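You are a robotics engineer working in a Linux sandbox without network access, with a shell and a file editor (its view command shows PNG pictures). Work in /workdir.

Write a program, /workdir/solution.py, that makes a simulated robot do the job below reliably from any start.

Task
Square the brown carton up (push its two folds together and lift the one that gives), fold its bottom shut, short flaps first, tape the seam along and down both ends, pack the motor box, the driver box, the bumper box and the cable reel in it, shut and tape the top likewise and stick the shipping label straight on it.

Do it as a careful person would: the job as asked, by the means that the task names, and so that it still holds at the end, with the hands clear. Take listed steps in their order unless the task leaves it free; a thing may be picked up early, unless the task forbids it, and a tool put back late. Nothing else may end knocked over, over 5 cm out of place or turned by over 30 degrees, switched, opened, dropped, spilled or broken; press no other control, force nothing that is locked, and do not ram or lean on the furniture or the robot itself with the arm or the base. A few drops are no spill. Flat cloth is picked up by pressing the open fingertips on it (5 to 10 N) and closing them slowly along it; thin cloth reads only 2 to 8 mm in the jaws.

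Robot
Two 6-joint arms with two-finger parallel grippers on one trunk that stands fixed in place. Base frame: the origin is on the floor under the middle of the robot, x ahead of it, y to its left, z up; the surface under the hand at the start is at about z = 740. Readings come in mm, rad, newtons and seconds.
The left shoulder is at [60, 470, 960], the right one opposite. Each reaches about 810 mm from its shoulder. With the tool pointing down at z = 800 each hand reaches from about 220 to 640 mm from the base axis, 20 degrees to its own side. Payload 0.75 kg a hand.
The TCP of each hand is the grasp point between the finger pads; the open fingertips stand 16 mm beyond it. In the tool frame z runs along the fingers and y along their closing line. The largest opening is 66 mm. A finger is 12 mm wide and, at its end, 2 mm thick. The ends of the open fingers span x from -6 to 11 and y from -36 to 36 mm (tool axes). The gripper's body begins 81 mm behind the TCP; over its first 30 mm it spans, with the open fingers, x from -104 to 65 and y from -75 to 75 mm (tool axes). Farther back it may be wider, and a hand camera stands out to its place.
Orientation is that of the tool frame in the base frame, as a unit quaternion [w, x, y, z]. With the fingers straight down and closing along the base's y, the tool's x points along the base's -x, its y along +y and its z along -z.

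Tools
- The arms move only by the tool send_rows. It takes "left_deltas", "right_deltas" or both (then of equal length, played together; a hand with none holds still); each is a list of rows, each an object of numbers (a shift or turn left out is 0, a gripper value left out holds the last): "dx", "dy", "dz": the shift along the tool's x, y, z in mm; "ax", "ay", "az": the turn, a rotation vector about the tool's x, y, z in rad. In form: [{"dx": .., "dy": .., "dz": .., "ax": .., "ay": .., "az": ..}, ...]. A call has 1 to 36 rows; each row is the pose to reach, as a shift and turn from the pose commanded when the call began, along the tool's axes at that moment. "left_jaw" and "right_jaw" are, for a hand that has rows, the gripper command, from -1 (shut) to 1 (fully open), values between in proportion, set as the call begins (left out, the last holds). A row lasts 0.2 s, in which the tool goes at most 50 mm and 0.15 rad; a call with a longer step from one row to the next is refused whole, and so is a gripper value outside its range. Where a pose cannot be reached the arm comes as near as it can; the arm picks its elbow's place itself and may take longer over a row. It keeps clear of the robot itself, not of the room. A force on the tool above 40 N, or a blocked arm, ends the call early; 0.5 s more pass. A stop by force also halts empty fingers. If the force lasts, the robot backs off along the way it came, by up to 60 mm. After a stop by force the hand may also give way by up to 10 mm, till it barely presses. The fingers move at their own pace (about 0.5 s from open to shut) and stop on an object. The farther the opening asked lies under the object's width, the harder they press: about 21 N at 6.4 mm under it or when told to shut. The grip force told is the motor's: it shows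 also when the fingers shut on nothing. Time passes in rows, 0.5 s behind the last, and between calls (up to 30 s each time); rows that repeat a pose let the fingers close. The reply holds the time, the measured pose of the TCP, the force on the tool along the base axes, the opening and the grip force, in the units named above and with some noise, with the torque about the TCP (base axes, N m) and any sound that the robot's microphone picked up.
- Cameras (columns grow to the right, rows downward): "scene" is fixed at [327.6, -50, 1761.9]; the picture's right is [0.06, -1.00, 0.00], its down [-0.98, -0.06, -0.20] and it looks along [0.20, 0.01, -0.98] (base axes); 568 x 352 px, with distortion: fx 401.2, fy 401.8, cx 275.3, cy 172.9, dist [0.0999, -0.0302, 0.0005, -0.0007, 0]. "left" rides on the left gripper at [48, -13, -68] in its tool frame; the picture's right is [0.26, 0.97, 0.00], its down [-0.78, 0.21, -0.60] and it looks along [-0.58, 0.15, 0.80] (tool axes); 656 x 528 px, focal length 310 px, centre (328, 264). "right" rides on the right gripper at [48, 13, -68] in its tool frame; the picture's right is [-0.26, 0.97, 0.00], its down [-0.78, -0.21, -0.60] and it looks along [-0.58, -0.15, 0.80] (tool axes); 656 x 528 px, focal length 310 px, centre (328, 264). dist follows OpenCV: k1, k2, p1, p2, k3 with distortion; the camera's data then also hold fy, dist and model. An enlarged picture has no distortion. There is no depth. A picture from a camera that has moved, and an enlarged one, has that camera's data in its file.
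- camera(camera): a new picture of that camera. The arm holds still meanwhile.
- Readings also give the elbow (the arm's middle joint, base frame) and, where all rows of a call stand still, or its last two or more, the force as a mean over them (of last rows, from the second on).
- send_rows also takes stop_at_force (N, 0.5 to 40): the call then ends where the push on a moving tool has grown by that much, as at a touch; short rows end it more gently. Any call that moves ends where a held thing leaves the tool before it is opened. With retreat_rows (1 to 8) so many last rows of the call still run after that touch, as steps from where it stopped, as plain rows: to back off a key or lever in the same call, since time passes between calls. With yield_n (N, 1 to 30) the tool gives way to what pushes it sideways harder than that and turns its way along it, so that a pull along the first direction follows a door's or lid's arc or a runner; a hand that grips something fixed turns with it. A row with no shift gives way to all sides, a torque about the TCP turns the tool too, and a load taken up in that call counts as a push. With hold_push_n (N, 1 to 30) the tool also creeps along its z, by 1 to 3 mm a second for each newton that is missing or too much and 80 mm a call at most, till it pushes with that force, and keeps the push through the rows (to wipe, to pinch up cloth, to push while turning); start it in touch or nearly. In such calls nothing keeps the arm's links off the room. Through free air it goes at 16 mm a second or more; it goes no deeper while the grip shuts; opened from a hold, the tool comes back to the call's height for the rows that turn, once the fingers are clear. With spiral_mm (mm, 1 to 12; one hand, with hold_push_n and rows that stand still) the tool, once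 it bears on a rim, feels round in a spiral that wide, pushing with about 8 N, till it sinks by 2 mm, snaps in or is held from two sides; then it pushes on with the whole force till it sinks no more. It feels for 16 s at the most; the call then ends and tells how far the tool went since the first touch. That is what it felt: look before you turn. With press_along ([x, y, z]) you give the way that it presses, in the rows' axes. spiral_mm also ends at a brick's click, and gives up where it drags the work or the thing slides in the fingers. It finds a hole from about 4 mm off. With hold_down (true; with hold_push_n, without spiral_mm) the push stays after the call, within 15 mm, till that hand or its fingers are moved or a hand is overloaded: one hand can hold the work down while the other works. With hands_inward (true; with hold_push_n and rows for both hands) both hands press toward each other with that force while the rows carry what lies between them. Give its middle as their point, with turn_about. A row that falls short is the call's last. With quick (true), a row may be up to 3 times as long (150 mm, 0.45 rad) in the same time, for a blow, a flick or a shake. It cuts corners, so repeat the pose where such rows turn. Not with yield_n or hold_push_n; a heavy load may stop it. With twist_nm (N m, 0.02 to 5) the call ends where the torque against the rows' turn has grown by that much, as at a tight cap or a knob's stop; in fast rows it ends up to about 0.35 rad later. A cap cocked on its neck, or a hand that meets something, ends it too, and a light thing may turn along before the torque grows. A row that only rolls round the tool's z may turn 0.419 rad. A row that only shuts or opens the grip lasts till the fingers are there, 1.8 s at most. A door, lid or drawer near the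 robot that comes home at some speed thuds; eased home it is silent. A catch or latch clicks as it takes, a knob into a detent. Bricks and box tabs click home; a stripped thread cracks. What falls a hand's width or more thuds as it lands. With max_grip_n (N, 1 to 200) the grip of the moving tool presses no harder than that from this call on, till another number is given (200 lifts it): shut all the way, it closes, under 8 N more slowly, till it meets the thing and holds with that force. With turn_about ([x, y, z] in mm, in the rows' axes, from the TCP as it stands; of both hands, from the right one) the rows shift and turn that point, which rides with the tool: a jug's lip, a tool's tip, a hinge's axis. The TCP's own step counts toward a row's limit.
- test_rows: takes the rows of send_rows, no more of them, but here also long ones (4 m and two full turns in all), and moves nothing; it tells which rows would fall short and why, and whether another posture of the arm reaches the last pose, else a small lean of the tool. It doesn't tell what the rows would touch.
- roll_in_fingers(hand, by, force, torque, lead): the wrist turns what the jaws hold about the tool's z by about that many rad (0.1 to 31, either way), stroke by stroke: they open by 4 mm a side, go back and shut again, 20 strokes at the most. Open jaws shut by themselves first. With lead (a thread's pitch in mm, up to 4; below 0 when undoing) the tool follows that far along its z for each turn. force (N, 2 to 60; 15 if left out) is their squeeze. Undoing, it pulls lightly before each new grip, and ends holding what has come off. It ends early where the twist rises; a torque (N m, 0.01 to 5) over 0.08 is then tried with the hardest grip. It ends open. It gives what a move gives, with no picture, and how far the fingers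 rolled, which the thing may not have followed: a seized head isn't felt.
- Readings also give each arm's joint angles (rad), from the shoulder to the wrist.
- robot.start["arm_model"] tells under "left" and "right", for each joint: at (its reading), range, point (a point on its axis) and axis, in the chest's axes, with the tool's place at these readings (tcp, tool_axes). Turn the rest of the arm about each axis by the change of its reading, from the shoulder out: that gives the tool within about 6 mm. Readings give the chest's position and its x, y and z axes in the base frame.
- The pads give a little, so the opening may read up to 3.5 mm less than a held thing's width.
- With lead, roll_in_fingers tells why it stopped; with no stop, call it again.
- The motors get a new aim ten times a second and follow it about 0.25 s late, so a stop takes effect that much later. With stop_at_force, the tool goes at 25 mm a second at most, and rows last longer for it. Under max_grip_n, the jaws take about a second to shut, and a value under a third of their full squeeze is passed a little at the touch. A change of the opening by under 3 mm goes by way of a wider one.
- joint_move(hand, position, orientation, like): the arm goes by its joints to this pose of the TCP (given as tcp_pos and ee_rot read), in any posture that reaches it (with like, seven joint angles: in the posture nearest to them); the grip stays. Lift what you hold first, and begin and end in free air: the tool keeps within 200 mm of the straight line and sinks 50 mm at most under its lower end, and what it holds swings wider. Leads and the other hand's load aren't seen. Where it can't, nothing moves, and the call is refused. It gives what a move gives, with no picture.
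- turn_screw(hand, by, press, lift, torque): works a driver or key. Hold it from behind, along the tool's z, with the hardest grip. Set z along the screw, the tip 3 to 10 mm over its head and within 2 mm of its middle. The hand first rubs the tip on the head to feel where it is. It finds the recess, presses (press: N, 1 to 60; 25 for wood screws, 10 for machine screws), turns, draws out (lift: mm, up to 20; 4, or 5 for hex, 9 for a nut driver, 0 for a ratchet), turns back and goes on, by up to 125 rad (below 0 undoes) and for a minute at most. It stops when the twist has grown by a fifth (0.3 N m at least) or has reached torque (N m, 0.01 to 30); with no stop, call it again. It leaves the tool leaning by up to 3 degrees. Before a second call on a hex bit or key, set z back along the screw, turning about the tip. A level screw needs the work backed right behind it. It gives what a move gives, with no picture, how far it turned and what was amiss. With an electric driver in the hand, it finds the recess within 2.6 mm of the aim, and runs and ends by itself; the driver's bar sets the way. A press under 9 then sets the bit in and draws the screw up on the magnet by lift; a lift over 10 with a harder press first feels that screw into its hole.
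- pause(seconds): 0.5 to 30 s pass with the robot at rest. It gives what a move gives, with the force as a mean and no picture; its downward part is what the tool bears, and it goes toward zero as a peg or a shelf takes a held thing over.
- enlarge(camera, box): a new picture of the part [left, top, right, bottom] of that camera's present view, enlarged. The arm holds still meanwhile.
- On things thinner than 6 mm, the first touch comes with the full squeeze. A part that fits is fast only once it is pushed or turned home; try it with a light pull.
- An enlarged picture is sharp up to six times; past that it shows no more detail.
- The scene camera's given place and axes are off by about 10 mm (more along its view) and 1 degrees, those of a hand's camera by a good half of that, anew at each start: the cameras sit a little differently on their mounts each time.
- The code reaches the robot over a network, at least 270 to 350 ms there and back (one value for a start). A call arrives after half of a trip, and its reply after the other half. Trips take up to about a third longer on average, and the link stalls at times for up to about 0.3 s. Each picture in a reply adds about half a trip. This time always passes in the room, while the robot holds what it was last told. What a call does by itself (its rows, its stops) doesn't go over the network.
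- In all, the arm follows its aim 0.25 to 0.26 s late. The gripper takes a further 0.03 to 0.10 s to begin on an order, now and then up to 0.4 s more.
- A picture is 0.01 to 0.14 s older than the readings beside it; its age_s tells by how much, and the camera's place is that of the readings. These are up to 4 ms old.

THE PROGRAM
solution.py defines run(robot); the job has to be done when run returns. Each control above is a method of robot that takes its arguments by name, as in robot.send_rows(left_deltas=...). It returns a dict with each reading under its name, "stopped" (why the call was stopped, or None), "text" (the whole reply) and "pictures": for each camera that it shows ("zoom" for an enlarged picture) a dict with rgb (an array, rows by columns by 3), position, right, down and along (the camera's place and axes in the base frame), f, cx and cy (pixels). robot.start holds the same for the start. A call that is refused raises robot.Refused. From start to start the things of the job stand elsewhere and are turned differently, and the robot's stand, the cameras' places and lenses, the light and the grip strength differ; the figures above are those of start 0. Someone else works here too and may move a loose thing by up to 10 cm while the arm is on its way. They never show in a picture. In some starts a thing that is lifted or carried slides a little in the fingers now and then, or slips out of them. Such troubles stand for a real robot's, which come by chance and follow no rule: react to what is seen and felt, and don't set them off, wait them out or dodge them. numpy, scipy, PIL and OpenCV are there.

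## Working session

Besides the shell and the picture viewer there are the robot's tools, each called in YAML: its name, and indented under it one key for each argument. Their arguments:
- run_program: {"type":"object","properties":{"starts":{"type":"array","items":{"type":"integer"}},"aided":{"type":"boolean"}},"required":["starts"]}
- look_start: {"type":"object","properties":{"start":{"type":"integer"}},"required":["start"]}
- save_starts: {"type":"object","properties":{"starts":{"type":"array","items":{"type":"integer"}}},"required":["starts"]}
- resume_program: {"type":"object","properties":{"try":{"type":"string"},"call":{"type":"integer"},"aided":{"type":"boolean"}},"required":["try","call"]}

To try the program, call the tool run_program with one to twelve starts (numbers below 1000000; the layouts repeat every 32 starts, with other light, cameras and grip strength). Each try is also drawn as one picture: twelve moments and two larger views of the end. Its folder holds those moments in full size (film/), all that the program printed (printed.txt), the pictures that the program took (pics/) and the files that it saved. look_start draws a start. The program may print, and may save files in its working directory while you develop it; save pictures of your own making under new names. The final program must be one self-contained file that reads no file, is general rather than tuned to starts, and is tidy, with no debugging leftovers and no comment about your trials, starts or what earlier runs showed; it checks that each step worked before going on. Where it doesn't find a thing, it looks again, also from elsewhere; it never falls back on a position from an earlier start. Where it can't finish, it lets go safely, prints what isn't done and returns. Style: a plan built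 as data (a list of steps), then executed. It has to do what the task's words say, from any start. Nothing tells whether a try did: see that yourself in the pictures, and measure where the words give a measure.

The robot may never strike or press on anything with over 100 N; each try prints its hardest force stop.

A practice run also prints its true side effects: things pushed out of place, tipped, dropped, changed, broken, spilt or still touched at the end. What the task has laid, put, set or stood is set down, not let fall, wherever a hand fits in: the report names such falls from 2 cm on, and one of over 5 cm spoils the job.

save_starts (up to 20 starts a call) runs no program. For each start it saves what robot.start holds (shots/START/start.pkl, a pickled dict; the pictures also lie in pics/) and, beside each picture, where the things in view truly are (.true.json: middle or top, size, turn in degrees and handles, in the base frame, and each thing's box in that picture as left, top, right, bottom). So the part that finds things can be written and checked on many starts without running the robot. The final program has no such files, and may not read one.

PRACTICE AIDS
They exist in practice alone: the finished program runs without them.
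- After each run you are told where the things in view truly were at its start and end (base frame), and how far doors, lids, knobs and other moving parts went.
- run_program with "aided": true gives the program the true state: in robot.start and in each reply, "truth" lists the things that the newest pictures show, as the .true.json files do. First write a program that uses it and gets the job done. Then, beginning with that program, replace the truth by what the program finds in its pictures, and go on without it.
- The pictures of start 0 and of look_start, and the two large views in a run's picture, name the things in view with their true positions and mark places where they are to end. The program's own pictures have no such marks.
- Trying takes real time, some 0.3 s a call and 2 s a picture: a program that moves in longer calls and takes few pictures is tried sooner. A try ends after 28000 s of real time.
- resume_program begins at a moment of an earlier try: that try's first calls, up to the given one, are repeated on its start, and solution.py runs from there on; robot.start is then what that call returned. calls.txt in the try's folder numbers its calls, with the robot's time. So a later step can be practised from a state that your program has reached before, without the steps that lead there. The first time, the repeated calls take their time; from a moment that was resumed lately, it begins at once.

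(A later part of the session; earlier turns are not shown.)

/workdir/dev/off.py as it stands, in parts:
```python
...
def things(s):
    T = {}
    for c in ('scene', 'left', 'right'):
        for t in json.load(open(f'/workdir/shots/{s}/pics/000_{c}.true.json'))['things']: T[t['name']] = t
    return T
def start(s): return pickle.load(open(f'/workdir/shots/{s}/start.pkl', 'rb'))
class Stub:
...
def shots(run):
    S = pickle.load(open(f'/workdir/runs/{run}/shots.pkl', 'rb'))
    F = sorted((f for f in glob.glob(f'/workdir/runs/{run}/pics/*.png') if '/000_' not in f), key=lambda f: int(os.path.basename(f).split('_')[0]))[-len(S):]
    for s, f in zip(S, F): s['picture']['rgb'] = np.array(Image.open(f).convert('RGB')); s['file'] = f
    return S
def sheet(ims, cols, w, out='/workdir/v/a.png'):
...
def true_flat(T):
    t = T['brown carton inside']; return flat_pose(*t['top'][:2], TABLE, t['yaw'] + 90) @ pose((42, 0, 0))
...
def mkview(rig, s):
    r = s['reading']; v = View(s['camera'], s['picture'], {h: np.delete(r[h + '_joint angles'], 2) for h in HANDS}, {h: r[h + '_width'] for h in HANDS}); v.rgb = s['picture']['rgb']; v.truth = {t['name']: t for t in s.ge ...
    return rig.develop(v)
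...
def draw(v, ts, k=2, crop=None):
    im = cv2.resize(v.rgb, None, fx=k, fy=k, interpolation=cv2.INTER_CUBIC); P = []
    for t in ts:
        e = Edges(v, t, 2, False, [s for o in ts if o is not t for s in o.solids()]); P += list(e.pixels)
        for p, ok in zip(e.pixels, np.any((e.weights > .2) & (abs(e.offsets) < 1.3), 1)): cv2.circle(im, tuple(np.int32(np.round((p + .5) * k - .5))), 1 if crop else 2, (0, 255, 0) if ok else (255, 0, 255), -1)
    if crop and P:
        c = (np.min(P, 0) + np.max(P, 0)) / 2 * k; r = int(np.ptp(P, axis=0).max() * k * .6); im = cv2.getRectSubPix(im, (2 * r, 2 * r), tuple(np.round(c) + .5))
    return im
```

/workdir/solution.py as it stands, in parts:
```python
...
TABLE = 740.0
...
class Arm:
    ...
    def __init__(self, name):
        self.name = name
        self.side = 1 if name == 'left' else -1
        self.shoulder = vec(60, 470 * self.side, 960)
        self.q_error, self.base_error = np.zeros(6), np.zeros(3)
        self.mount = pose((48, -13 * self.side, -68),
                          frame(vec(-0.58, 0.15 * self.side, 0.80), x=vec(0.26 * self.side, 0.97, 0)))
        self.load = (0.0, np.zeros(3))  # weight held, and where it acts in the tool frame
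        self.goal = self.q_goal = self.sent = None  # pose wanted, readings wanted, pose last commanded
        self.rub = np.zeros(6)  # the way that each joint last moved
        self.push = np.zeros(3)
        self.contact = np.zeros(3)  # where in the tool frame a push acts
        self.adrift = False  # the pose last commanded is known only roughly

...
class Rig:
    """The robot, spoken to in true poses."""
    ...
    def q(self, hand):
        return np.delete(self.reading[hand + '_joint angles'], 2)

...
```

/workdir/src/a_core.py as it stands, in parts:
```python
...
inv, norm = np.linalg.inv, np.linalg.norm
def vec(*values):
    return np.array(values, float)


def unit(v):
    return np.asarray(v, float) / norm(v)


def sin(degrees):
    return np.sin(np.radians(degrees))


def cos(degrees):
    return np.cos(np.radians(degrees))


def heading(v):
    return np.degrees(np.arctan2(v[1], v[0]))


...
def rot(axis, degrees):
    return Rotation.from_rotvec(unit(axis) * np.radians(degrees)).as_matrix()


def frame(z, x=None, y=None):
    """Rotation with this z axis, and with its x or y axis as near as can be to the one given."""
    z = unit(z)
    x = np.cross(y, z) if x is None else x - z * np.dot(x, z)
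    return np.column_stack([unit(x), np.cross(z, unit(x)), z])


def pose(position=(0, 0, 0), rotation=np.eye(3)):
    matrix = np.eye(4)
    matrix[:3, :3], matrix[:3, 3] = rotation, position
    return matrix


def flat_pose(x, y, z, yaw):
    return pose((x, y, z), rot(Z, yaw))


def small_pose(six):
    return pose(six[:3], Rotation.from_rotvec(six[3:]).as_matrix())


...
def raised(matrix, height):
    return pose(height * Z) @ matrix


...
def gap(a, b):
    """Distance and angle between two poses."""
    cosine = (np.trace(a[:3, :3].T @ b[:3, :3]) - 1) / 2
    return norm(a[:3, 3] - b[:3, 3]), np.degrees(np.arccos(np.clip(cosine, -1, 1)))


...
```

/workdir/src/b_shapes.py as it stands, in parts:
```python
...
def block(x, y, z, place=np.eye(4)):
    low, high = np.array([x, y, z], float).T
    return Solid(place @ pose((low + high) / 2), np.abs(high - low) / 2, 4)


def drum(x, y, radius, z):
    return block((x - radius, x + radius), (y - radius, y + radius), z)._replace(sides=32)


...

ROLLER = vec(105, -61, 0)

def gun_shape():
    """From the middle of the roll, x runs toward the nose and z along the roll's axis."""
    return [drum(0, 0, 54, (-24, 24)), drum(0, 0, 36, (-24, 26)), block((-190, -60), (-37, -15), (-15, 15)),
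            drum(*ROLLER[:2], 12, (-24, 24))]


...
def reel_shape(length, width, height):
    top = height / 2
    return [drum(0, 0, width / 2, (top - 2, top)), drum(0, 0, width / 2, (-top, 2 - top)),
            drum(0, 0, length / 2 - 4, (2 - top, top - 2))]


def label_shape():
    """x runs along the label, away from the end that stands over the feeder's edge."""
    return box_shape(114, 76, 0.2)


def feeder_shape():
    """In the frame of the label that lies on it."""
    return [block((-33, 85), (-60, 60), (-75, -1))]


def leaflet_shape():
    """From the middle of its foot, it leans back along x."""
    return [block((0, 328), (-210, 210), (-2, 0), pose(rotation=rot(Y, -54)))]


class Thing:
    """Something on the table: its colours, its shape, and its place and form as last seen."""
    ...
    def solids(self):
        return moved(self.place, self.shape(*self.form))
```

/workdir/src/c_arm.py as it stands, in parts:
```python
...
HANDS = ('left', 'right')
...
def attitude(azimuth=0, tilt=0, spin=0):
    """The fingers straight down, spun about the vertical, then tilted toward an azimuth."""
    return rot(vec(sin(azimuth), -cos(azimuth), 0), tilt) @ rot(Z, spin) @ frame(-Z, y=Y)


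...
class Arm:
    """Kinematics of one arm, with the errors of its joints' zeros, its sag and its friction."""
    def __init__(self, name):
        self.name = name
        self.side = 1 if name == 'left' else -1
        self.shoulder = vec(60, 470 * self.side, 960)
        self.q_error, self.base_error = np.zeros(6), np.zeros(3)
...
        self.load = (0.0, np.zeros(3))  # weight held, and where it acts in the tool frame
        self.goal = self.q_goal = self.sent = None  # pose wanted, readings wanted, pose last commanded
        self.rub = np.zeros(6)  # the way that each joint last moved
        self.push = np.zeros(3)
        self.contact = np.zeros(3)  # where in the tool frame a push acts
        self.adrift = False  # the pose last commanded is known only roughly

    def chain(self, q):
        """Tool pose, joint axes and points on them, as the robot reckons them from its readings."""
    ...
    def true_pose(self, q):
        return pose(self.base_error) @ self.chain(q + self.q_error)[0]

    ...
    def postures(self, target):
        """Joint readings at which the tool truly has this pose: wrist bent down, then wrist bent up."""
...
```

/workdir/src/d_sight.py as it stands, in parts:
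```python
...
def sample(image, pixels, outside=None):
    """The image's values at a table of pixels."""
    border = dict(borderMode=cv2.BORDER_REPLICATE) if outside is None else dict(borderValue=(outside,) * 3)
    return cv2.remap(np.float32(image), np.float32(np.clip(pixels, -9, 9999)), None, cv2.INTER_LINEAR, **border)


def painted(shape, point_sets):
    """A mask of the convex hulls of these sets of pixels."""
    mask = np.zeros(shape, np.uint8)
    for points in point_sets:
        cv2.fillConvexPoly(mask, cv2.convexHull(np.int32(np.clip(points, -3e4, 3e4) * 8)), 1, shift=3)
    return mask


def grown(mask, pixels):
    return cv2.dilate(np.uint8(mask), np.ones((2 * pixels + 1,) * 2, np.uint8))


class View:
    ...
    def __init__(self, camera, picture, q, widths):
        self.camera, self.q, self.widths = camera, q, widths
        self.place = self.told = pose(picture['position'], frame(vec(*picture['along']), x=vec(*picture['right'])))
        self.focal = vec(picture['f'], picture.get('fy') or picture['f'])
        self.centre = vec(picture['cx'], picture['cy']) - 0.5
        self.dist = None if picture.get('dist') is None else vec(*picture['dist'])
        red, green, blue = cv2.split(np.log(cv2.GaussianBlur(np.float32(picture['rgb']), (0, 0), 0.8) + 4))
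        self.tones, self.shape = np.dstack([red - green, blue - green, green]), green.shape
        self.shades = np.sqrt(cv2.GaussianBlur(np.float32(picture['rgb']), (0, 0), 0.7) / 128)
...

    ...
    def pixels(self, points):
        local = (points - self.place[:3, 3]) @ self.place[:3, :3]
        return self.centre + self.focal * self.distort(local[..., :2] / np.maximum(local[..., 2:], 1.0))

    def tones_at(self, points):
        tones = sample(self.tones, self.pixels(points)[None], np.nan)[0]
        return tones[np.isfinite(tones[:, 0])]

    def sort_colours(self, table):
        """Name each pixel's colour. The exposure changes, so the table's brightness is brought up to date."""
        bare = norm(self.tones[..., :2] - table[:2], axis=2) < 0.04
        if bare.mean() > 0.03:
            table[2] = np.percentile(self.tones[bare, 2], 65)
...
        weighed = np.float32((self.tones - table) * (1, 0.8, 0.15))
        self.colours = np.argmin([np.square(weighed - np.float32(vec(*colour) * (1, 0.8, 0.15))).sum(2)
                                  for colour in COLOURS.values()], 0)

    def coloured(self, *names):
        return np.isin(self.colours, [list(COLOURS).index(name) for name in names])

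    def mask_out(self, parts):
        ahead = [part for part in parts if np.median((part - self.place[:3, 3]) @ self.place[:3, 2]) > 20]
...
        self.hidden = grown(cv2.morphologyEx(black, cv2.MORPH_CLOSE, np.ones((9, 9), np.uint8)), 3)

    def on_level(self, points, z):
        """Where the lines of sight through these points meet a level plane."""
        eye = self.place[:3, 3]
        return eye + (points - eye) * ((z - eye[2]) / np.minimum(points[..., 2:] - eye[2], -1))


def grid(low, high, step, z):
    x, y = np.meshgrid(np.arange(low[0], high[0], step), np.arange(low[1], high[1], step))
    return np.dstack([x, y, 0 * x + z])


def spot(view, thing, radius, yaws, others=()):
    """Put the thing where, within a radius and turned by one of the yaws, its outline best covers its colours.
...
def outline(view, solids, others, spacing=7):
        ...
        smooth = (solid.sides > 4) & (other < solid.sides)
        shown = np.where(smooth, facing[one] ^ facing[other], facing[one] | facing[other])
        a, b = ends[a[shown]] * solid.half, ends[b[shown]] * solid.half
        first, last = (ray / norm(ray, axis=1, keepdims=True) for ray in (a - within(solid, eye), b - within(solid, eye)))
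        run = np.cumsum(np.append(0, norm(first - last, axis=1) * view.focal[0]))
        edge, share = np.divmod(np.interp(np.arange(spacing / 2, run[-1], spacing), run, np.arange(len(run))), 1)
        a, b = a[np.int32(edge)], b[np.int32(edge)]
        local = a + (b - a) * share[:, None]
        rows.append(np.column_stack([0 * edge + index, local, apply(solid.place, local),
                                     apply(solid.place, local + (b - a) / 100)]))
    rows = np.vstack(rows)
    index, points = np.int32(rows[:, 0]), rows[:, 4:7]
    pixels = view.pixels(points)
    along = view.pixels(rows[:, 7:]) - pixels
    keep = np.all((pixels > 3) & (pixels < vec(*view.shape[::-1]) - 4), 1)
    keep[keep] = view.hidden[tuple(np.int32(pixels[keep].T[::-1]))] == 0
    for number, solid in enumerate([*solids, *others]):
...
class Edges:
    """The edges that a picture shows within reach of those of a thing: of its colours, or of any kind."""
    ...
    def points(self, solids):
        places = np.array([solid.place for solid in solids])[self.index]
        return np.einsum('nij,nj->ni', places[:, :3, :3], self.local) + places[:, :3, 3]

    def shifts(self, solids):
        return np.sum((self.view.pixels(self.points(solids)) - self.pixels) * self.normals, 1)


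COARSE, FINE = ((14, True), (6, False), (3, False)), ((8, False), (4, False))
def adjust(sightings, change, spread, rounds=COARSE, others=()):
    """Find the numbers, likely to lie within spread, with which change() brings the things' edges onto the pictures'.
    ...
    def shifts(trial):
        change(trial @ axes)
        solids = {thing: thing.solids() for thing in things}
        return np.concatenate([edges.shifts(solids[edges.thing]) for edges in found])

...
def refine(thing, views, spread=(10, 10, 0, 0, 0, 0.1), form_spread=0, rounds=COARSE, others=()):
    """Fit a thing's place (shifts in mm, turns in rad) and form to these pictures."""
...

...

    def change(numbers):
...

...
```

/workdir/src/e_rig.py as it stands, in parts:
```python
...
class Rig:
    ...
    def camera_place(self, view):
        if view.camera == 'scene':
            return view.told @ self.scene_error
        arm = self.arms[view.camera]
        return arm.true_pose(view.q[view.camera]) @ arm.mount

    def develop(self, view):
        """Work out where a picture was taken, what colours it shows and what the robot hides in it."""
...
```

View /workdir/v/a.png

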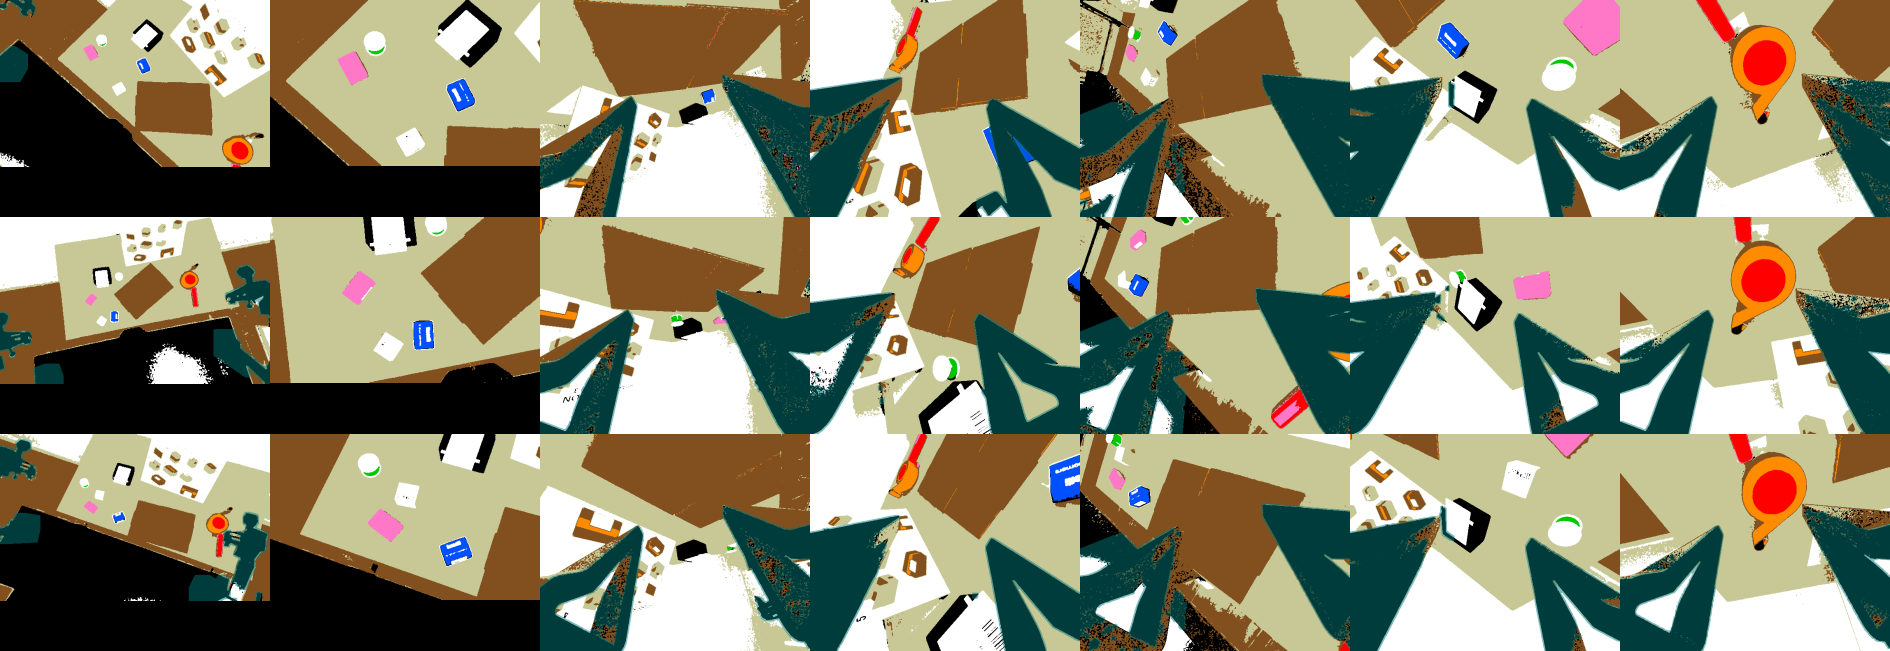

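```bash
cd /workdir && python3 - <<'E'
s=open('src/d_sight.py').read()
a=s.index("        near = grown(painted("); b=s.index("    def on_level")
s=s[:a]+'''        body = painted(self.shape, map(self.pixels, ahead))
        black = np.uint8(self.coloured('dark') | (self.camera in HANDS) & self.dim) & grown(body, 30)
        black = cv2.morphologyEx(black, cv2.MORPH_OPEN, np.ones((5, 5), np.uint8)) | 1 - grown(1 - body, 10)
        self.hidden = grown(cv2.morphologyEx(black, cv2.MORPH_CLOSE, np.ones((9, 9), np.uint8)), 3)

'''+s[b:]
s=s.replace("        self.colours = self.hidden = None","        self.colours = self.dim = self.hidden = None").replace("        weighed = np.float32((self.tones","        self.dim = self.tones[..., 2] < table[2] - 0.9\n        weighed = np.float32((self.tones")
s+='''def calibrate(rig, sightings, rounds):
    """Fit the errors of the joints' zeros and of the cameras' places, together with the places of the things seen."""
    arms = list(rig.arms.values())
    places = {thing: thing.place for _, thing in sightings}
    views = list(dict.fromkeys(view for view, _ in sightings))

    def change(numbers):
        for arm, own in zip(arms, numbers[:30].reshape(2, 15)):
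            arm.q_error, arm.base_error, arm.mount = own[:6], own[6:9], arm.told_mount @ small_pose(own[9:])
        rig.scene_error = small_pose(numbers[30:36])
        for (thing, place), (x, y, yaw) in zip(places.items(), numbers[36:].reshape(-1, 3)):
            thing.place = flat_pose(*(place[:3, 3] + (x, y, 0)), yaw) @ pose(rotation=place[:3, :3])
        for view in views:
            view.place = rig.camera_place(view)

    arm_spread = [0.015, 0.005, 0.005, 0.04, 0.04, 0.04, 5, 5, 3, 5, 5, 5, 0.01, 0.01, 0.01]
    return adjust(sightings, change, arm_spread * 2 + [10, 10, 15, 0.017, 0.017, 0.017] + [40, 40, 5] * len(places), rounds)


'''
open('src/d_sight.py','w').write(s)
s=open('src/c_arm.py').read()
s=s.replace("""        self.mount = pose((48, -13 * self.side, -68),
                          frame(vec(-0.58, 0.15 * self.side, 0.80), x=vec(0.26 * self.side, 0.97, 0)))
""","""        sight = frame(vec(-0.58, 0.15 * self.side, 0.80), x=vec(0.26 * self.side, 0.97, 0))
        self.mount = self.told_mount = pose((48, -13 * self.side, -68), sight)
""")
open('src/c_arm.py','w').write(s)
E
cat > /tmp/t2.py <<'E'
exec(open('dev/off.py').read())
LYING=np.column_stack([Y,Z,X])
def load(st):
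    rig=Rig(Stub(start(st))); V=[mkview(rig,s) for s in shots(f'051_start{st}')]
    g=grid((330,-560),(720,300),8,TABLE).reshape(-1,3); f=V[0].tones_at(g); rig.table_tones['scene']=np.median(f[f[:,2]>np.percentile(f[:,2],40)],0); rig.develop(V[0])
    g=grid((200,-700),(800,450),10,TABLE); bare=g[cv2.erode(np.uint8(sample(V[0].coloured('table'),V[0].pixels(g),0)>.9),np.ones((7,7)))>0]
    for c in HANDS:
        f=np.vstack([v.tones_at(bare) for v in V if v.camera==c]); rig.table_tones[c]=np.median(f[f[:,2]>np.percentile(f[:,2],40)],0)
    for v in V: rig.develop(v)
    T=things(st)
    for v in V: T.update(v.truth)
    return rig,V,T
if __name__=='__main__':
  for st in (3,6,7,8,11,18):
    rig,V,T=load(st); t0=time.time()
    c=Thing('carton','brown orange',carton_shape,[2]+[0]*8,6.6); c.place=pose((450,-200,TABLE+6.6),LYING)
    sc=spot(V[0],c,220,range(-70,71,5)); sup=refine(c,V[1:2]); tr=true_flat(T)@pose((0,-75,6.6),LYING)
    print(st,'%.2f %.2f'%(sc,sup),c.middle-tr[:3,3],'%.1f'%gap(c.place,tr)[1],'t%.1f'%(time.time()-t0))
    W=V[1:2]+V[5:15]; s=calibrate(rig,[(v,c) for v in W],((70,True),(35,True),(12,True),(5,False),(3,False)))
    print('  ',np.int32(np.array(s)*100),c.middle-tr[:3,3],'%.1f'%gap(c.place,tr)[1],'t%.1f'%(time.time()-t0))
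    for a in rig.arms.values(): m=inv(a.told_mount)@a.mount; print('  ',a.q_error*1000,a.base_error,m[:3,3],Rotation.from_matrix(m[:3,:3]).as_rotvec()*1000)
    if st==7: sheet([draw(v,[c]) for v in W[:4]],2,900)
E
python3 /tmp/t2.py
```

```text
3 0.95 0.96 [-0.8  1.3  0. ] 0.6 t0.1
   [97 93 89 92 93 96 95 85 97 92 81] [ 0.  -0.8  0. ] 0.1 t0.7
   [  5.   -5.2  -3.3  -4.2  12.8 101.6] [ 2.   1.6 -1.2] [-0.   4.  -2.4] [ 2.3  4.8 -4.4]
   [  7.6   4.8 -13.1 -11.1   2.5 135.9] [-1.5 -2.  -1. ] [-2.8  5.3  3.6] [  8.  -18.1  -2.2]
6 0.93 0.76 [ 3.2 -9.3  0. ] 0.6 t0.1
   [96 98 88 83 99 98 95 79 95 91 75] [-5.5 -4.   0. ] 0.7 t0.6
   [  7.   -2.9  -5.1  -3.6  38.3 -19.3] [1.6 0.2 0.1] [ 7.7 -4.3  5.1] [ 7.9 -4.1 -3.5]
   [ -2.1   2.2   0.3 -17.4  39.   64.2] [ 0.1 -0.1  0.3] [0.7 6.8 3.8] [-1.1  6.1  9.4]
7 0.87 0.88 [-14.4   5.8   0. ] 0.3 t0.1
   [98 95 92 95 94 93 96 78 96 87 72] [-5.5  3.2  0. ] 0.1 t0.7
   [  0.3  -5.3   8.1 -12.7  22.4 -44.7] [-0.9 -2.1 -1.2] [-1.  -1.4 -1. ] [2.7 5.8 8. ]
   [-7.3 -5.9  6.3 39.7 30.3 13.8] [ 1.6  0.6 -0.6] [-2.8  0.9  0.5] [5.9 0.2 1.9]
8 0.78 0.83 [17.   6.9  0. ] 0.5 t0.1
   [93 91 94 98 93 90 89 93 95 93 97] [-4.3 -0.1  0. ] 0.2 t0.7
   [-11.2  -8.7   8.1  64.  -17.4  -5.1] [-2.   4.5  2.6] [-1.2  3.6 10.8] [ 8.4 -3.6 -2. ]
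   [-22.8 -11.8  17.4  83.5  13.6 -20.5] [ 4.2 -3.1  2.7] [-2.1  2.3  7.3] [ 9.2  0.7 -0.5]
11 0.94 0.90 [11.2  5.4  0. ] 0.3 t0.1
   [98 86 91 97 87 88 96 86 92 96 84] [ 4.3 -0.1  0. ] 0.3 t0.7
   [ -1.9  -3.7  -3.   25.8 -29.9  17.3] [-0.2  3.  -2. ] [ 5.9 -0.1 -6.1] [-2.8 10.4  5. ]
   [ -0.1  -4.8  -5.2  24.8  -2.1 -62. ] [ 1.  -3.  -1.6] [ 1.1  2.8 -0.1] [-2.5 -1.4 -6.2]
18 0.75 0.74 [15.4  3.4  0. ] 0.5 t0.1
   [96 87 97 89 97 96 97 81 87 82 97] [ 3.6 -2.5  0. ] 0.1 t0.7
   [  4.3  -5.7   8.4   2.2 -31.    4.9] [ 1.2 -0.7  2.5] [-0.  -8.3  2.5] [-5.4  0.6  0.1]
   [ 11.9  -1.8   4.6 -48.2 -23.1 -16.2] [-2.1  0.2  0.7] [-4.8  3.4 -5.6] [-11.3  -3.2  -2.5]
```

View /workdir/v/a.png

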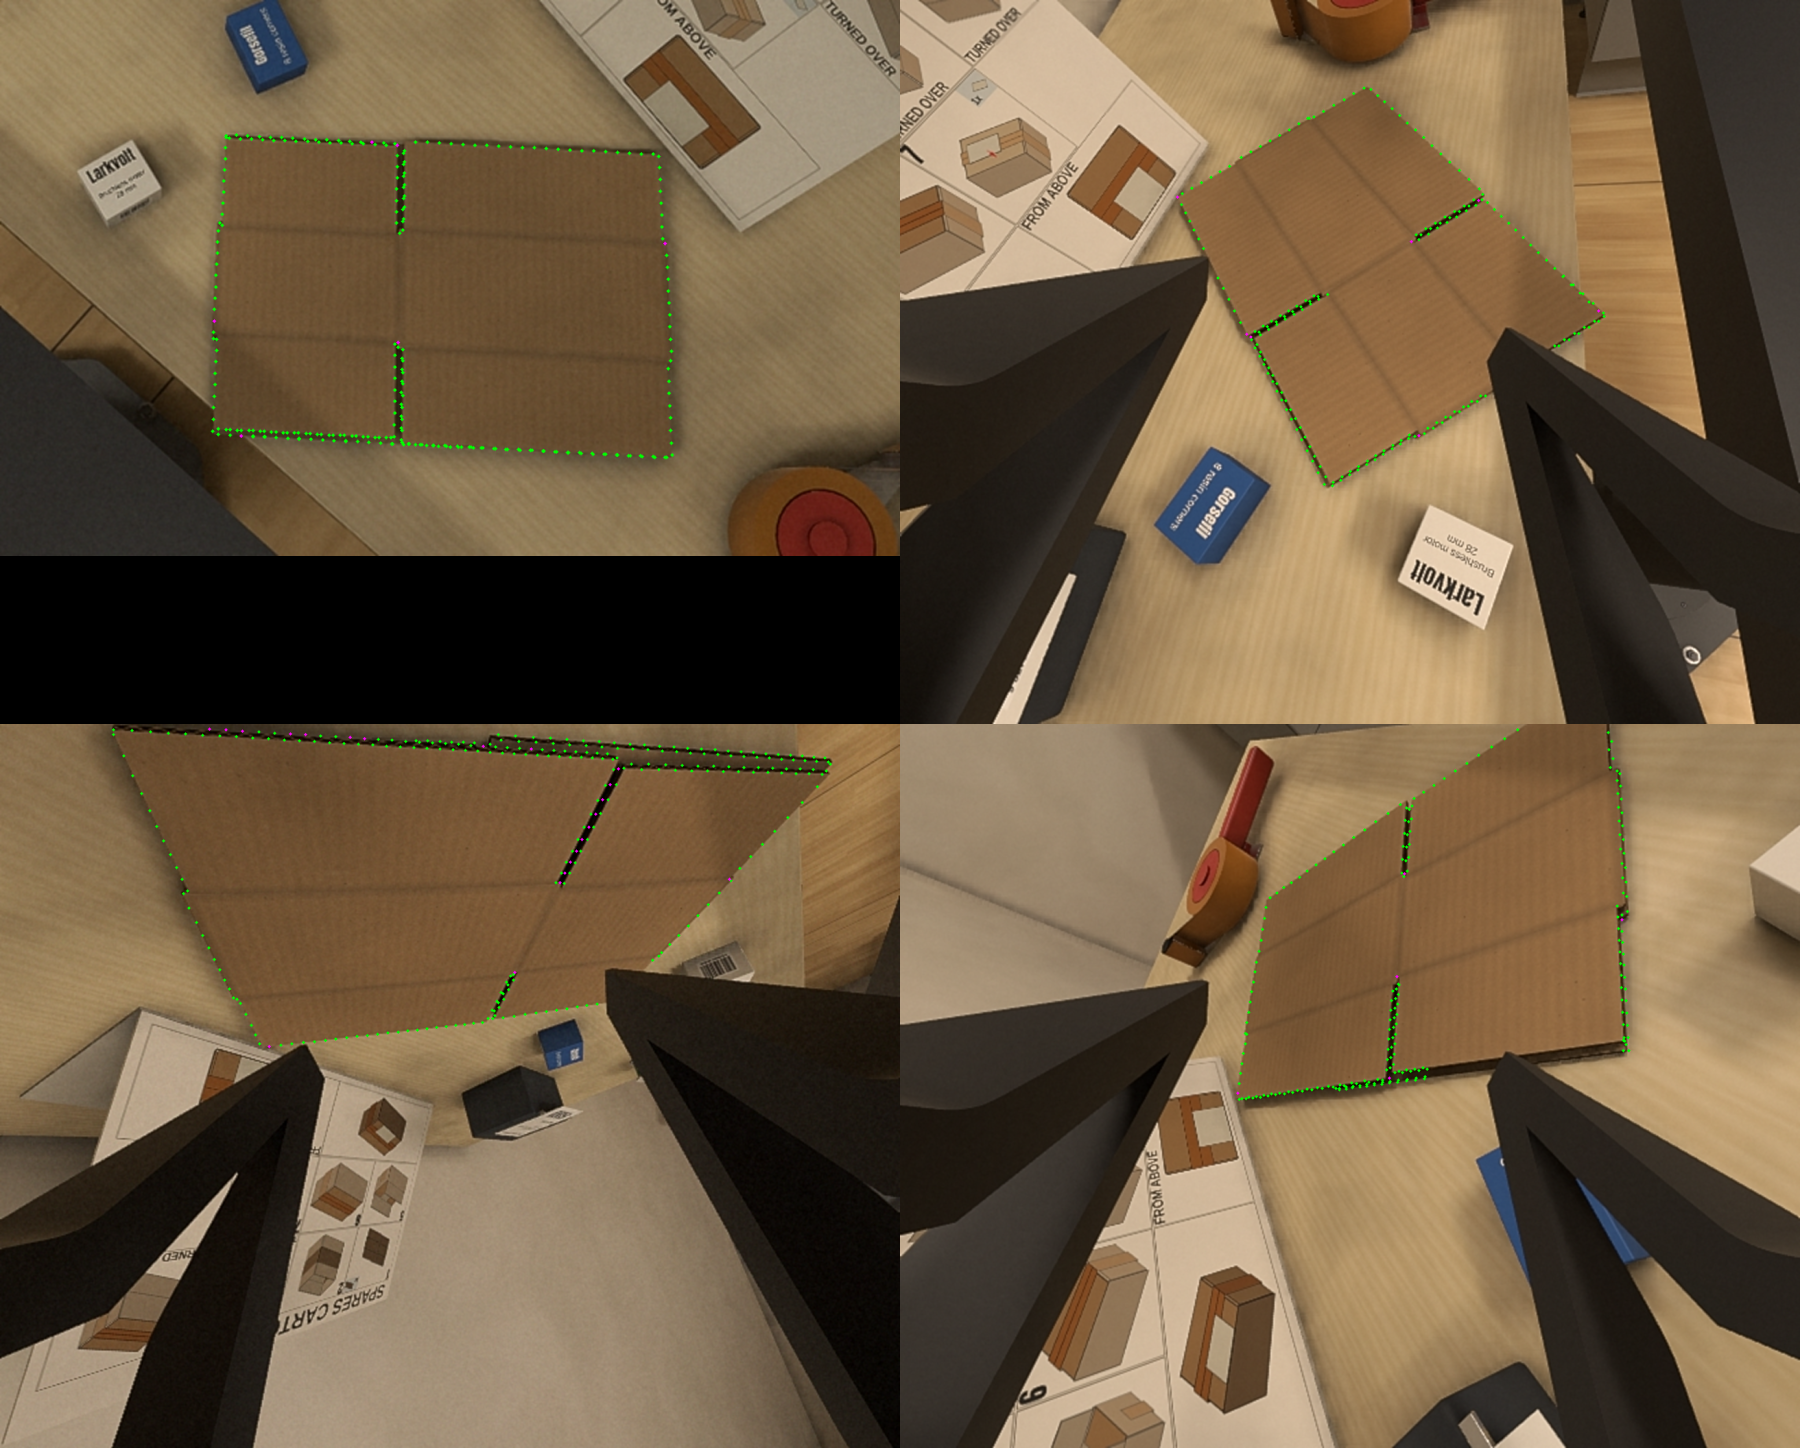

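```bash
cd /workdir && cat > /tmp/t3.py <<'E'
__name__='x'; exec(open('/tmp/t2.py').read())
GOODS={'motor box':('white',box_shape,(52,48,38)),'driver box':('pink',box_shape,(72,48,22)),'bumper box':('blue',box_shape,(66,46,32)),'cable reel':('white green',reel_shape,(54,54,34))}
def gs(r,z0,z1,hr,hz,x0,x1,y0,y1,hz0,hz1,rx_,ry_,rr,rz_): return [drum(0,0,r,(z0,z1)),drum(0,0,hr,(0,hz)),block((x0,x1),(y0,y1),(hz0,hz1)),drum(rx_,ry_,rr,(-rz_,rz_))]
def rs(r,t,c): return [drum(0,0,r,(17-t,17)),drum(0,0,r,(-17,t-17)),drum(0,0,c,(t-17,17-t))]
def ls(l,w,a,z): return [block((0,l),(-w,w),(-2,0),pose(z*Z,rot(Y,-a)))]
def fs(x0,x1,w,l,lw,z): return [block((x0,x1),(-w,w),(-75,-1)),block((-l,l),(-lw,lw),(z,z+.2))]
ims=[]; R={}
for st in (3,6,7,8,11,18):
    rig,V,T=load(st)
    c=Thing('carton','brown orange',carton_shape,[2]+[0]*8,6.6); tr=c.place=true_flat(T)@pose((0,-75,6.6),LYING); spot(V[0],c,40,[0])
    W=V[1:2]+V[5:15]; s=calibrate(rig,[(v,c) for v in W],((70,True),(35,True),(12,True),(5,False),(3,False)))
    for v in V: rig.develop(v)
    D=c.place@inv(tr); ts=[]
    for n,(col,sh,sz) in GOODS.items():
        t=Thing(n,col,sh,sz) if 'box' in n else Thing(n,col,rs,(27,2,23)); t.place=D@flat_pose(*T[n]['centre'],T[n]['yaw']); ts.append(t)
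    g=Thing('gun','red orange',gs,(54,-24,24,36,26,-190,-60,-37,-15,-15,15,105,-61,12,24)); n='red tape gun'; g.place=D@flat_pose(*T[n]['centre'],T[n]['yaw'])@pose((36.5,9.5,0))
    f=Thing('feeder','white dark',fs,(-33,85,60,57,38,0)); n='shipping label'; f.place=D@flat_pose(*T[n]['centre'],T[n]['yaw']+90)
    l=Thing('leaf','white',ls,(328,210,54,0)); l.place=pose((720,-150,TABLE)); sc=[spot(V[0],l,250,range(-30,31,5)),spot(V[0],l,40,range(-6,7,2))]; refine(l,V[:1])
    ts+=[g,f,l]
    for t in ts:
        O=[s for o in ts+[c] if o is not t for s in o.solids()]
        U=[v for v in V[1:] if len(Edges(v,t,2,False,O).index)>15]
        sup=refine(t,U,form_spread=4,rounds=FINE+FINE,others=O); R.setdefault(t.name,[]).append([len(U),sup*100,*t.form])
    print(st,np.round(sc,2).tolist(),l.middle,heading(l.place[:,0]))
    if st in(7,): ims+=[draw(V[17],[g],3,1),draw(V[16],[f],3,1),draw(V[15],[ts[3]],6,1),draw(V[0],[l],3,1)]
for n,r in R.items(): print(n,np.median(r,0),np.std(r,0)[2:])
sheet(ims,4,480)
E
python3 /tmp/t3.py
```

```text
3 [0.39, 0.4] [ 676.5 -175.3  740. ] -1.6406668700100369
6 [0.32, 0.34] [ 630.9 -366.5  740. ] -4.430006487539277
7 [0.45, 0.45] [ 667.3 -109.   740. ] -12.41132719878032
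8 [0.36, 0.34] [973.2 114.4 740. ] -13.472219313674483
11 [0.46, 0.48] [ 676.2 -249.5  740. ] 0.9951349548830343
18 [0.45, 0.45] [ 595.4 -186.5  740. ] -2.890616363272818
motor box [ 5.  85.1 52.  48.  38. ] [0. 0. 0.]
driver box [ 4.  73.5 72.  48.  22. ] [0. 0. 0.]
bumper box [ 7.5 79.6 66.  46.  32. ] [0. 0. 0.]
cable reel [ 4.  72.1 27.   2.4 23. ] [0.  1.6 0. ]
gun [   9.    77.7   54.   -22.5   25.5   36.    26.  -190.2  -60.2  -36.5  -14.5  -14.7   15.3  103.4  -60.7   12.    24. ] [0.  0.3 0.3 0.  0.2 2.  2.  1.  1.  0.6 0.6 2.2 1.2 0.  0. ]
feeder [ 11.5  56.3 -32.4  85.6  60.   57.   38.    0.8] [1.6 1.6 0.  0.  0.  1. ]
leaf [ 14.5  58.8 330.8 210.   53.8   6.4] [0.5 0.  3.3 1.7]
```

View /workdir/v/a.png

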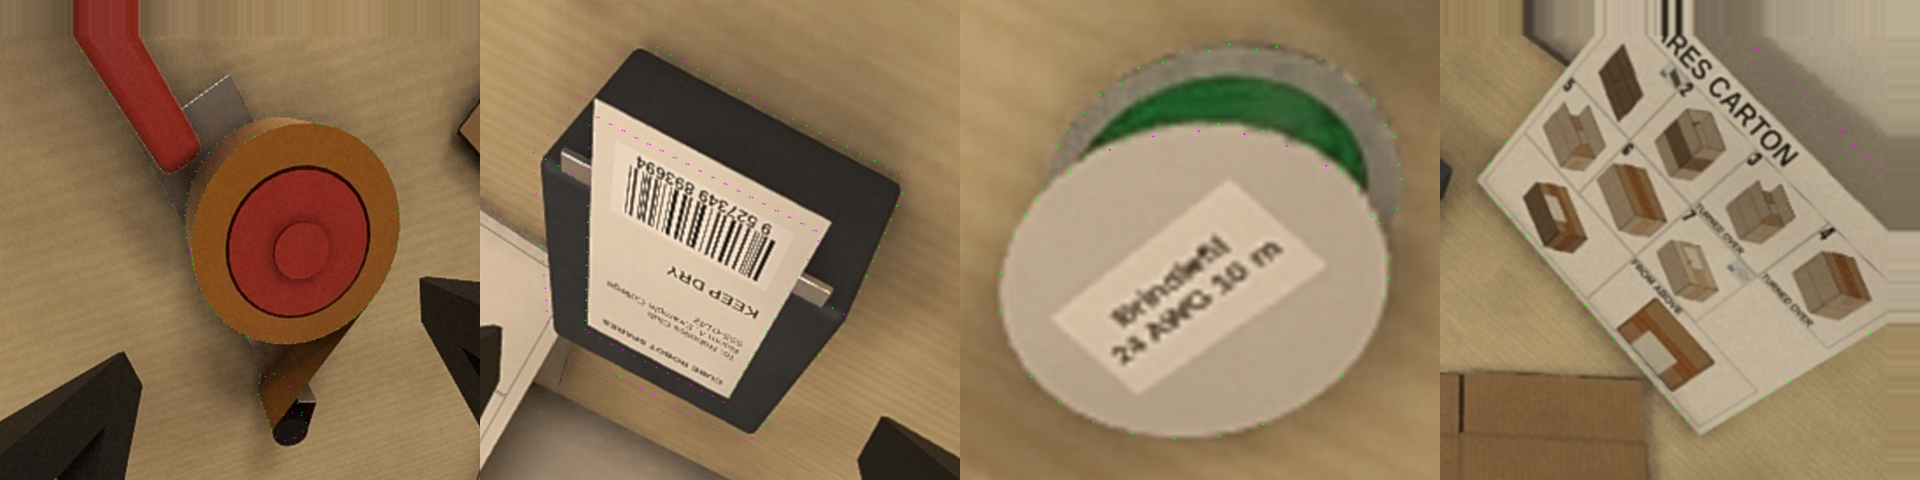

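```bash
cd /workdir && python3 - <<'E'
s=open('src/d_sight.py').read()
s=s.replace("[0 * edge + index, local, apply","[0 * edge + index, local / solid.half, apply").replace("places = np.array([solid.place for solid in solids])[self.index]","places = np.array([solid.place * [*solid.half, 1] for solid in solids])[self.index]")
open('src/d_sight.py','w').write(s)
s=open('dev/off.py').read()
s=s.replace("1 if crop else 2,","k // 2 + 1,")
open('dev/off.py','w').write(s)
s=open('/tmp/t3.py').read()
s=s.replace("l=Thing('leaf','white',ls,(328,210,54,0)); l.place=pose((720,-150,TABLE)); sc=[spot(V[0],l,250,range(-30,31,5)),spot(V[0],l,40,range(-6,7,2))]; refine(l,V[:1])","l=Thing('leaf','white brown orange',ls,(120,210,54,0)); l.place=pose((720,-200,TABLE)); sc=[spot(V[0],l,200,range(-24,25,4),c.solids()),spot(V[0],l,60,range(-6,7,2),c.solids())]; l.form[0]=300; refine(l,V[:1])")
s=s.replace("sup=refine(t,U,form_spread=4,rounds=FINE+FINE,","sup=refine(t,U,form_spread=(20,4,4,4) if t is l else 4,rounds=((20,False),)*(t is l)+FINE+FINE,")
open('/tmp/t3.py','w').write(s)
E
python3 /tmp/t3.py
```

```text
3 [0.55, 0.6] [ 675.7 -174.8  740. ] -0.07710749252094246
6 [0.55, 0.63] [ 634.3 -369.9  740. ] -3.6692952938944656
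7 [0.58, 0.62] [ 666.1 -114.   740. ] -12.41021884349568
8 [0.63, 0.62] [ 757.5 -133.3  740. ] 0.8192568215712986
11 [0.53, 0.57] [ 676.  -253.8  740. ] 1.0595489681275854
18 [0.57, 0.62] [ 595.9 -192.2  740. ] -2.955138481033641
motor box [ 5.  87.  51.7 47.7 37.5] [0.2 0.5 0.8]
driver box [ 4.  81.5 72.5 47.5 20.3] [0.8 0.8 1.6]
bumper box [ 7.5 80.2 65.4 46.  31.3] [0.8 0.5 1.2]
cable reel [ 4.  77.4 27.1  1.4 22.2] [0.3 0.4 1.4]
gun [   9.    83.6   53.6  -21.9   25.8   36.7   26.1 -188.   -59.6  -36.6  -16.   -13.1   14.1  103.4  -60.2   11.9   28. ] [0.2 0.3 0.5 0.4 0.2 1.6 1.7 0.6 0.6 0.7 0.5 1.4 0.9 0.3 1.7]
feeder [ 11.5  73.4 -23.7  83.8  59.1  57.   38.2   0.9] [1.3 0.8 0.3 0.7 0.2 0.8]
leaf [ 14.5  93.2 269.8 204.7  59.9   6.7] [3.3 0.6 0.3 2.2]
```

```bash
cd /workdir && python3 - <<'E'
s=open('src/b_shapes.py').read()
s=s.replace("ROLLER = vec(105, -61, 0)","ROLLER = vec(104, -60.5, 2)")
s=s.replace("""[drum(0, 0, 54, (-24, 24)), drum(0, 0, 36, (-24, 26)), block((-190, -60), (-37, -15), (-15, 15)),
            drum(*ROLLER[:2], 12, (-24, 24))]""","""[drum(0, 0, 53.7, (-22, 26)), drum(0, 0, 36.7, (0, 26.4)), block((-188.5, -59.5), (-36.5, -16), (-13, 14)),
            drum(*ROLLER[:2], 12, (-24, 28))]""")
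s=s.replace("(top - 2, top)), drum(0, 0, width / 2, (-top, 2 - top))","(top - 1.5, top)), drum(0, 0, width / 2, (-top, 1.5 - top))").replace("length / 2 - 4, (2 - top, top - 2)","length / 2 - 5, (1.5 - top, top - 1.5)")
s=s.replace("block((-33, 85), (-60, 60), (-75, -1))","block((-24, 84), (-59, 59), (-75.5, -1.5))").replace("block((0, 328), (-210, 210), (-2, 0), pose(rotation=rot(Y, -54)))","block((0, length), (-205, 205), (-2, 0), pose(6 * Z, rot(Y, -60)))").replace("def leaflet_shape():","def leaflet_shape(length):")
open('src/b_shapes.py','w').write(s)
E
cat > /tmp/t4.py <<'E'
__name__='x'; exec(open('/tmp/t2.py').read())
GOODS={'motor box':('white',box_shape,(52,48,38)),'driver box':('pink',box_shape,(72,48,22)),'bumper box':('blue',box_shape,(66,46,32)),'cable reel':('white green',reel_shape,(54,54,34))}
OUT=[]
for st in (3,6,7,8,11,18):
    rig,V,T=load(st)
    c=Thing('carton','brown orange',carton_shape,[2]+[0]*8,6.6); tr=c.place=true_flat(T)@pose((0,-75,6.6),LYING); spot(V[0],c,40,[0])
    W=V[1:2]+V[5:15]; s=calibrate(rig,[(v,c) for v in W],((70,True),(35,True),(12,True),(5,False),(3,False)))
    for v in V: rig.develop(v)
    D=c.place@inv(tr); ts=[c]
    for n,(col,sh,sz) in GOODS.items():
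        t=Thing(n,col,sh,sz); t.place=D@flat_pose(*T[n]['centre'],T[n]['yaw']); ts.append(t)
    g=Thing('gun','red orange',gun_shape); n='red tape gun'; g.place=D@flat_pose(*T[n]['centre'],T[n]['yaw'])@pose((36.5,9.5,0))
    f=Thing('feeder','white dark',lambda: label_shape()+feeder_shape()); n='shipping label'; f.place=raised(D@flat_pose(*T[n]['centre'],T[n]['yaw']+90),.5)
    l=Thing('leaf','white brown orange',leaflet_shape,[120]); l.place=pose((720,-200,TABLE)); sc=[spot(V[0],l,200,range(-24,25,4),c.solids()),spot(V[0],l,60,range(-6,7,2),c.solids())]; l.form[0]=270; refine(l,V[:1]); refine(l,V[1:],rounds=FINE)
    ts+=[g,f,l]; V=V[1:]
    S=[(v,t) for v in V for t in ts if len(Edges(v,t,2,False,[]).index)>10]
    # free cameras
    P0=[v.place for v in V]; Q0=[t.place for t in ts]
    def ch(n):
        for i,v in enumerate(V): v.place=P0[i]@small_pose(n[6*max(i,3):][:6])
        for i,t in enumerate(ts[1:]): k=n[6*len(V)+3*i:]; t.place=Q0[i+1]@flat_pose(k[0],k[1],0,k[2])
    s=adjust(S,ch,[4,4,4,.015,.015,.015]*len(V)+[5,5,2]*(len(ts)-1),((10,False),(5,False),(3,False)))
    print(st,np.mean(s).round(2),[ (inv(D)@t.place)[:2,3].round(1)-T[t.name]['centre'][:2] for t in ts[1:5]])
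    for v,p in zip(V,P0):
        if v.camera in HANDS:
            # information matrix of the view's pose
            E=[Edges(v,t,3,False,[s for o in ts if o is not t for s in o.solids()]) for t in ts]; pl=v.place; J=[]
            for k in range(6): v.place=pl@small_pose(np.eye(6)[k]*1e-5); J.append(np.concatenate([e.shifts(e.thing.solids()) for e in E])*1e5)
            v.place=pl; J=np.array(J).T
            OUT.append((st,v.camera,v.q[v.camera],inv(D)@pl,J.T@J/len(J)))
pickle.dump(OUT,open('/tmp/free.pkl','wb'))
E
python3 /tmp/t4.py; cat > /tmp/t5.py <<'E'
exec(open('dev/off.py').read())
from scipy.optimize import least_squares
D=pickle.load(open('/tmp/free.pkl','rb')); keys=sorted({d[:2] for d in D})
SP=vec(0.015, 0.005, 0.005, 0.05, 0.05, 0.06, 5, 5, 3, 5, 5, 5, 0.01, 0.01, 0.01)
def feats(a,q,qp):
    tool,axes,points=a.chain(q)
    u,f,al,ac=(axes@np.cross(v,-Z) for v in (unit(points[2]-points[1]),unit(points[3]-points[2]),tool[:3,2],tool[:3,0]))
    sag=(vec(0,17,0,0,0,0)*u+vec(0,12.3,9.9,0,0,0)*f+vec(0,3,3.6,10.5,6.8,0)*al+vec(0,-1.3,1.5,-1.6,-2.5,-5)*ac)/1000
    return dict(sag=sag/.01,sign=np.tanh(sag/.001),rub=np.sign(q-qp),gain=q,s1=np.sin(q),c1=np.cos(q))
def fit(names):
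    R=[];X_=[]
    for k in keys:
        d=[x for x in D if x[:2]==k]; a=Arm(k[1]); Q=[a.postures(pose((270,500*a.side,1080),attitude()))[0]]+[x[2] for x in d]
        F=[feats(a,q,qp) for q,qp in zip(Q[1:],Q)]; L=[np.linalg.cholesky(x[4]).T for x in d]
        def res(p):
            n=p[:15]*SP; a.base_error=n[6:9]; m=a.told_mount@small_pose(n[9:]); o=[]
            for x,f,l in zip(d,F,L):
                a.q_error=n[:6]+sum(f[nm]*p[15+6*i:][:6]*.008 for i,nm in enumerate(names)); e=inv(x[3])@a.true_pose(x[2])@m
                o+=list(l@np.r_[e[:3,3],Rotation.from_matrix(e[:3,:3]).as_rotvec()]/.15)
            return np.r_[o,p]
        s=least_squares(res,np.zeros(15+6*len(names)),max_nfev=6); R.append(norm(s.fun[:6*len(d)].reshape(-1,6),axis=1)*.15); X_.append(s.x[15:]*8)
        if not names: print(k,R[-1])
    print(names,'rms px %.2f'%np.sqrt(np.mean(np.concatenate(R)**2)),np.mean(X_,0),np.std(X_,0))
for n in ([],['sag'],['sign'],['rub'],['gain'],['sag','sign']): fit(n)
E
python3 /tmp/t5.py
```

```text
3 0.9 [array([-0.1, -0.3]), array([ 0. , -0.7]), array([-0.1, -0.1]), array([ 0.1, -0.7])]
6 0.93 [array([ 1.5, -0.3]), array([ 1.8, -0.2]), array([ 0.8, -2. ]), array([ 0.6, -1.1])]
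7 0.92 [array([ 0.1, -0.6]), array([ 1.1, -1. ]), array([ 0.6, -0.4]), array([ 0.7, -1.1])]
8 0.89 [array([0.1, 0.4]), array([-0.2,  0.3]), array([0.1, 0.4]), array([-0.7,  0.2])]
11 0.9 [array([-0.7, -1.5]), array([-0.7, -0.9]), array([-0.8, -0.9]), array([-0.5, -0.5])]
18 0.93 [array([ 0.4, -1.4]), array([ 0.2, -0.7]), array([-0.3, -0.4]), array([ 1.1, -1. ])]
(3, 'left') [0.3 0.6 0.8 0.4 0.5 0.7 1.3]
(3, 'right') [0.4 0.6 0.4 0.7 0.7 0.3]
(6, 'left') [0.6 0.7 0.9 0.8 0.9 0.4 1.3]
(6, 'right') [0.5 0.5 0.5 0.7 0.6 0.4]
(7, 'left') [0.5 1.1 0.6 0.7 0.8 0.5 1.2]
(7, 'right') [0.4 0.6 0.4 0.5 0.4 0.4]
(8, 'left') [0.4 0.6 0.7 0.6 0.4 0.4 0.7]
(8, 'right') [0.8 1.  0.8 0.8 0.5 0.4]
(11, 'left') [0.6 0.6 0.6 0.7 0.8 0.3 2. ]
(11, 'right') [0.8 1.5 0.6 0.5 1.3 3. ]
(18, 'left') [0.5 0.8 0.6 0.5 0.4 0.7 1.2]
(18, 'right') [0.1 0.3 1.1 0.7 0.8 0.7]
[] rms px 0.80 [] []
['sag'] rms px 0.67 [-0.  -0.3 -1.3  0.1 -2.   2. ] [0.  1.3 7.6 5.3 4.9 8.4]
['sign'] rms px 0.70 [-0.  -1.3  1.2  1.3 -0.7  0.3] [0.  3.5 5.1 3.6 1.6 2.3]
['rub'] rms px 0.57 [-0.3  1.   0.4 -0.4 -0.1  0.8] [1.3 1.1 1.1 2.3 1.2 1.5]
['gain'] rms px 0.65 [-2.2  1.3  1.2  1.5 -0.2  0.3] [5.8 5.1 3.9 2.5 2.7 1.8]
['sag', 'sign'] rms px 0.59 [-0.  -0.4 -3.8 -2.9 -1.5  3.9 -0.  -0.4  3.3  2.2  0.  -0.9] [ 0.   2.  10.   5.7  9.8  7.2  0.   5.4  7.4  4.3  3.2  4.5]
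```

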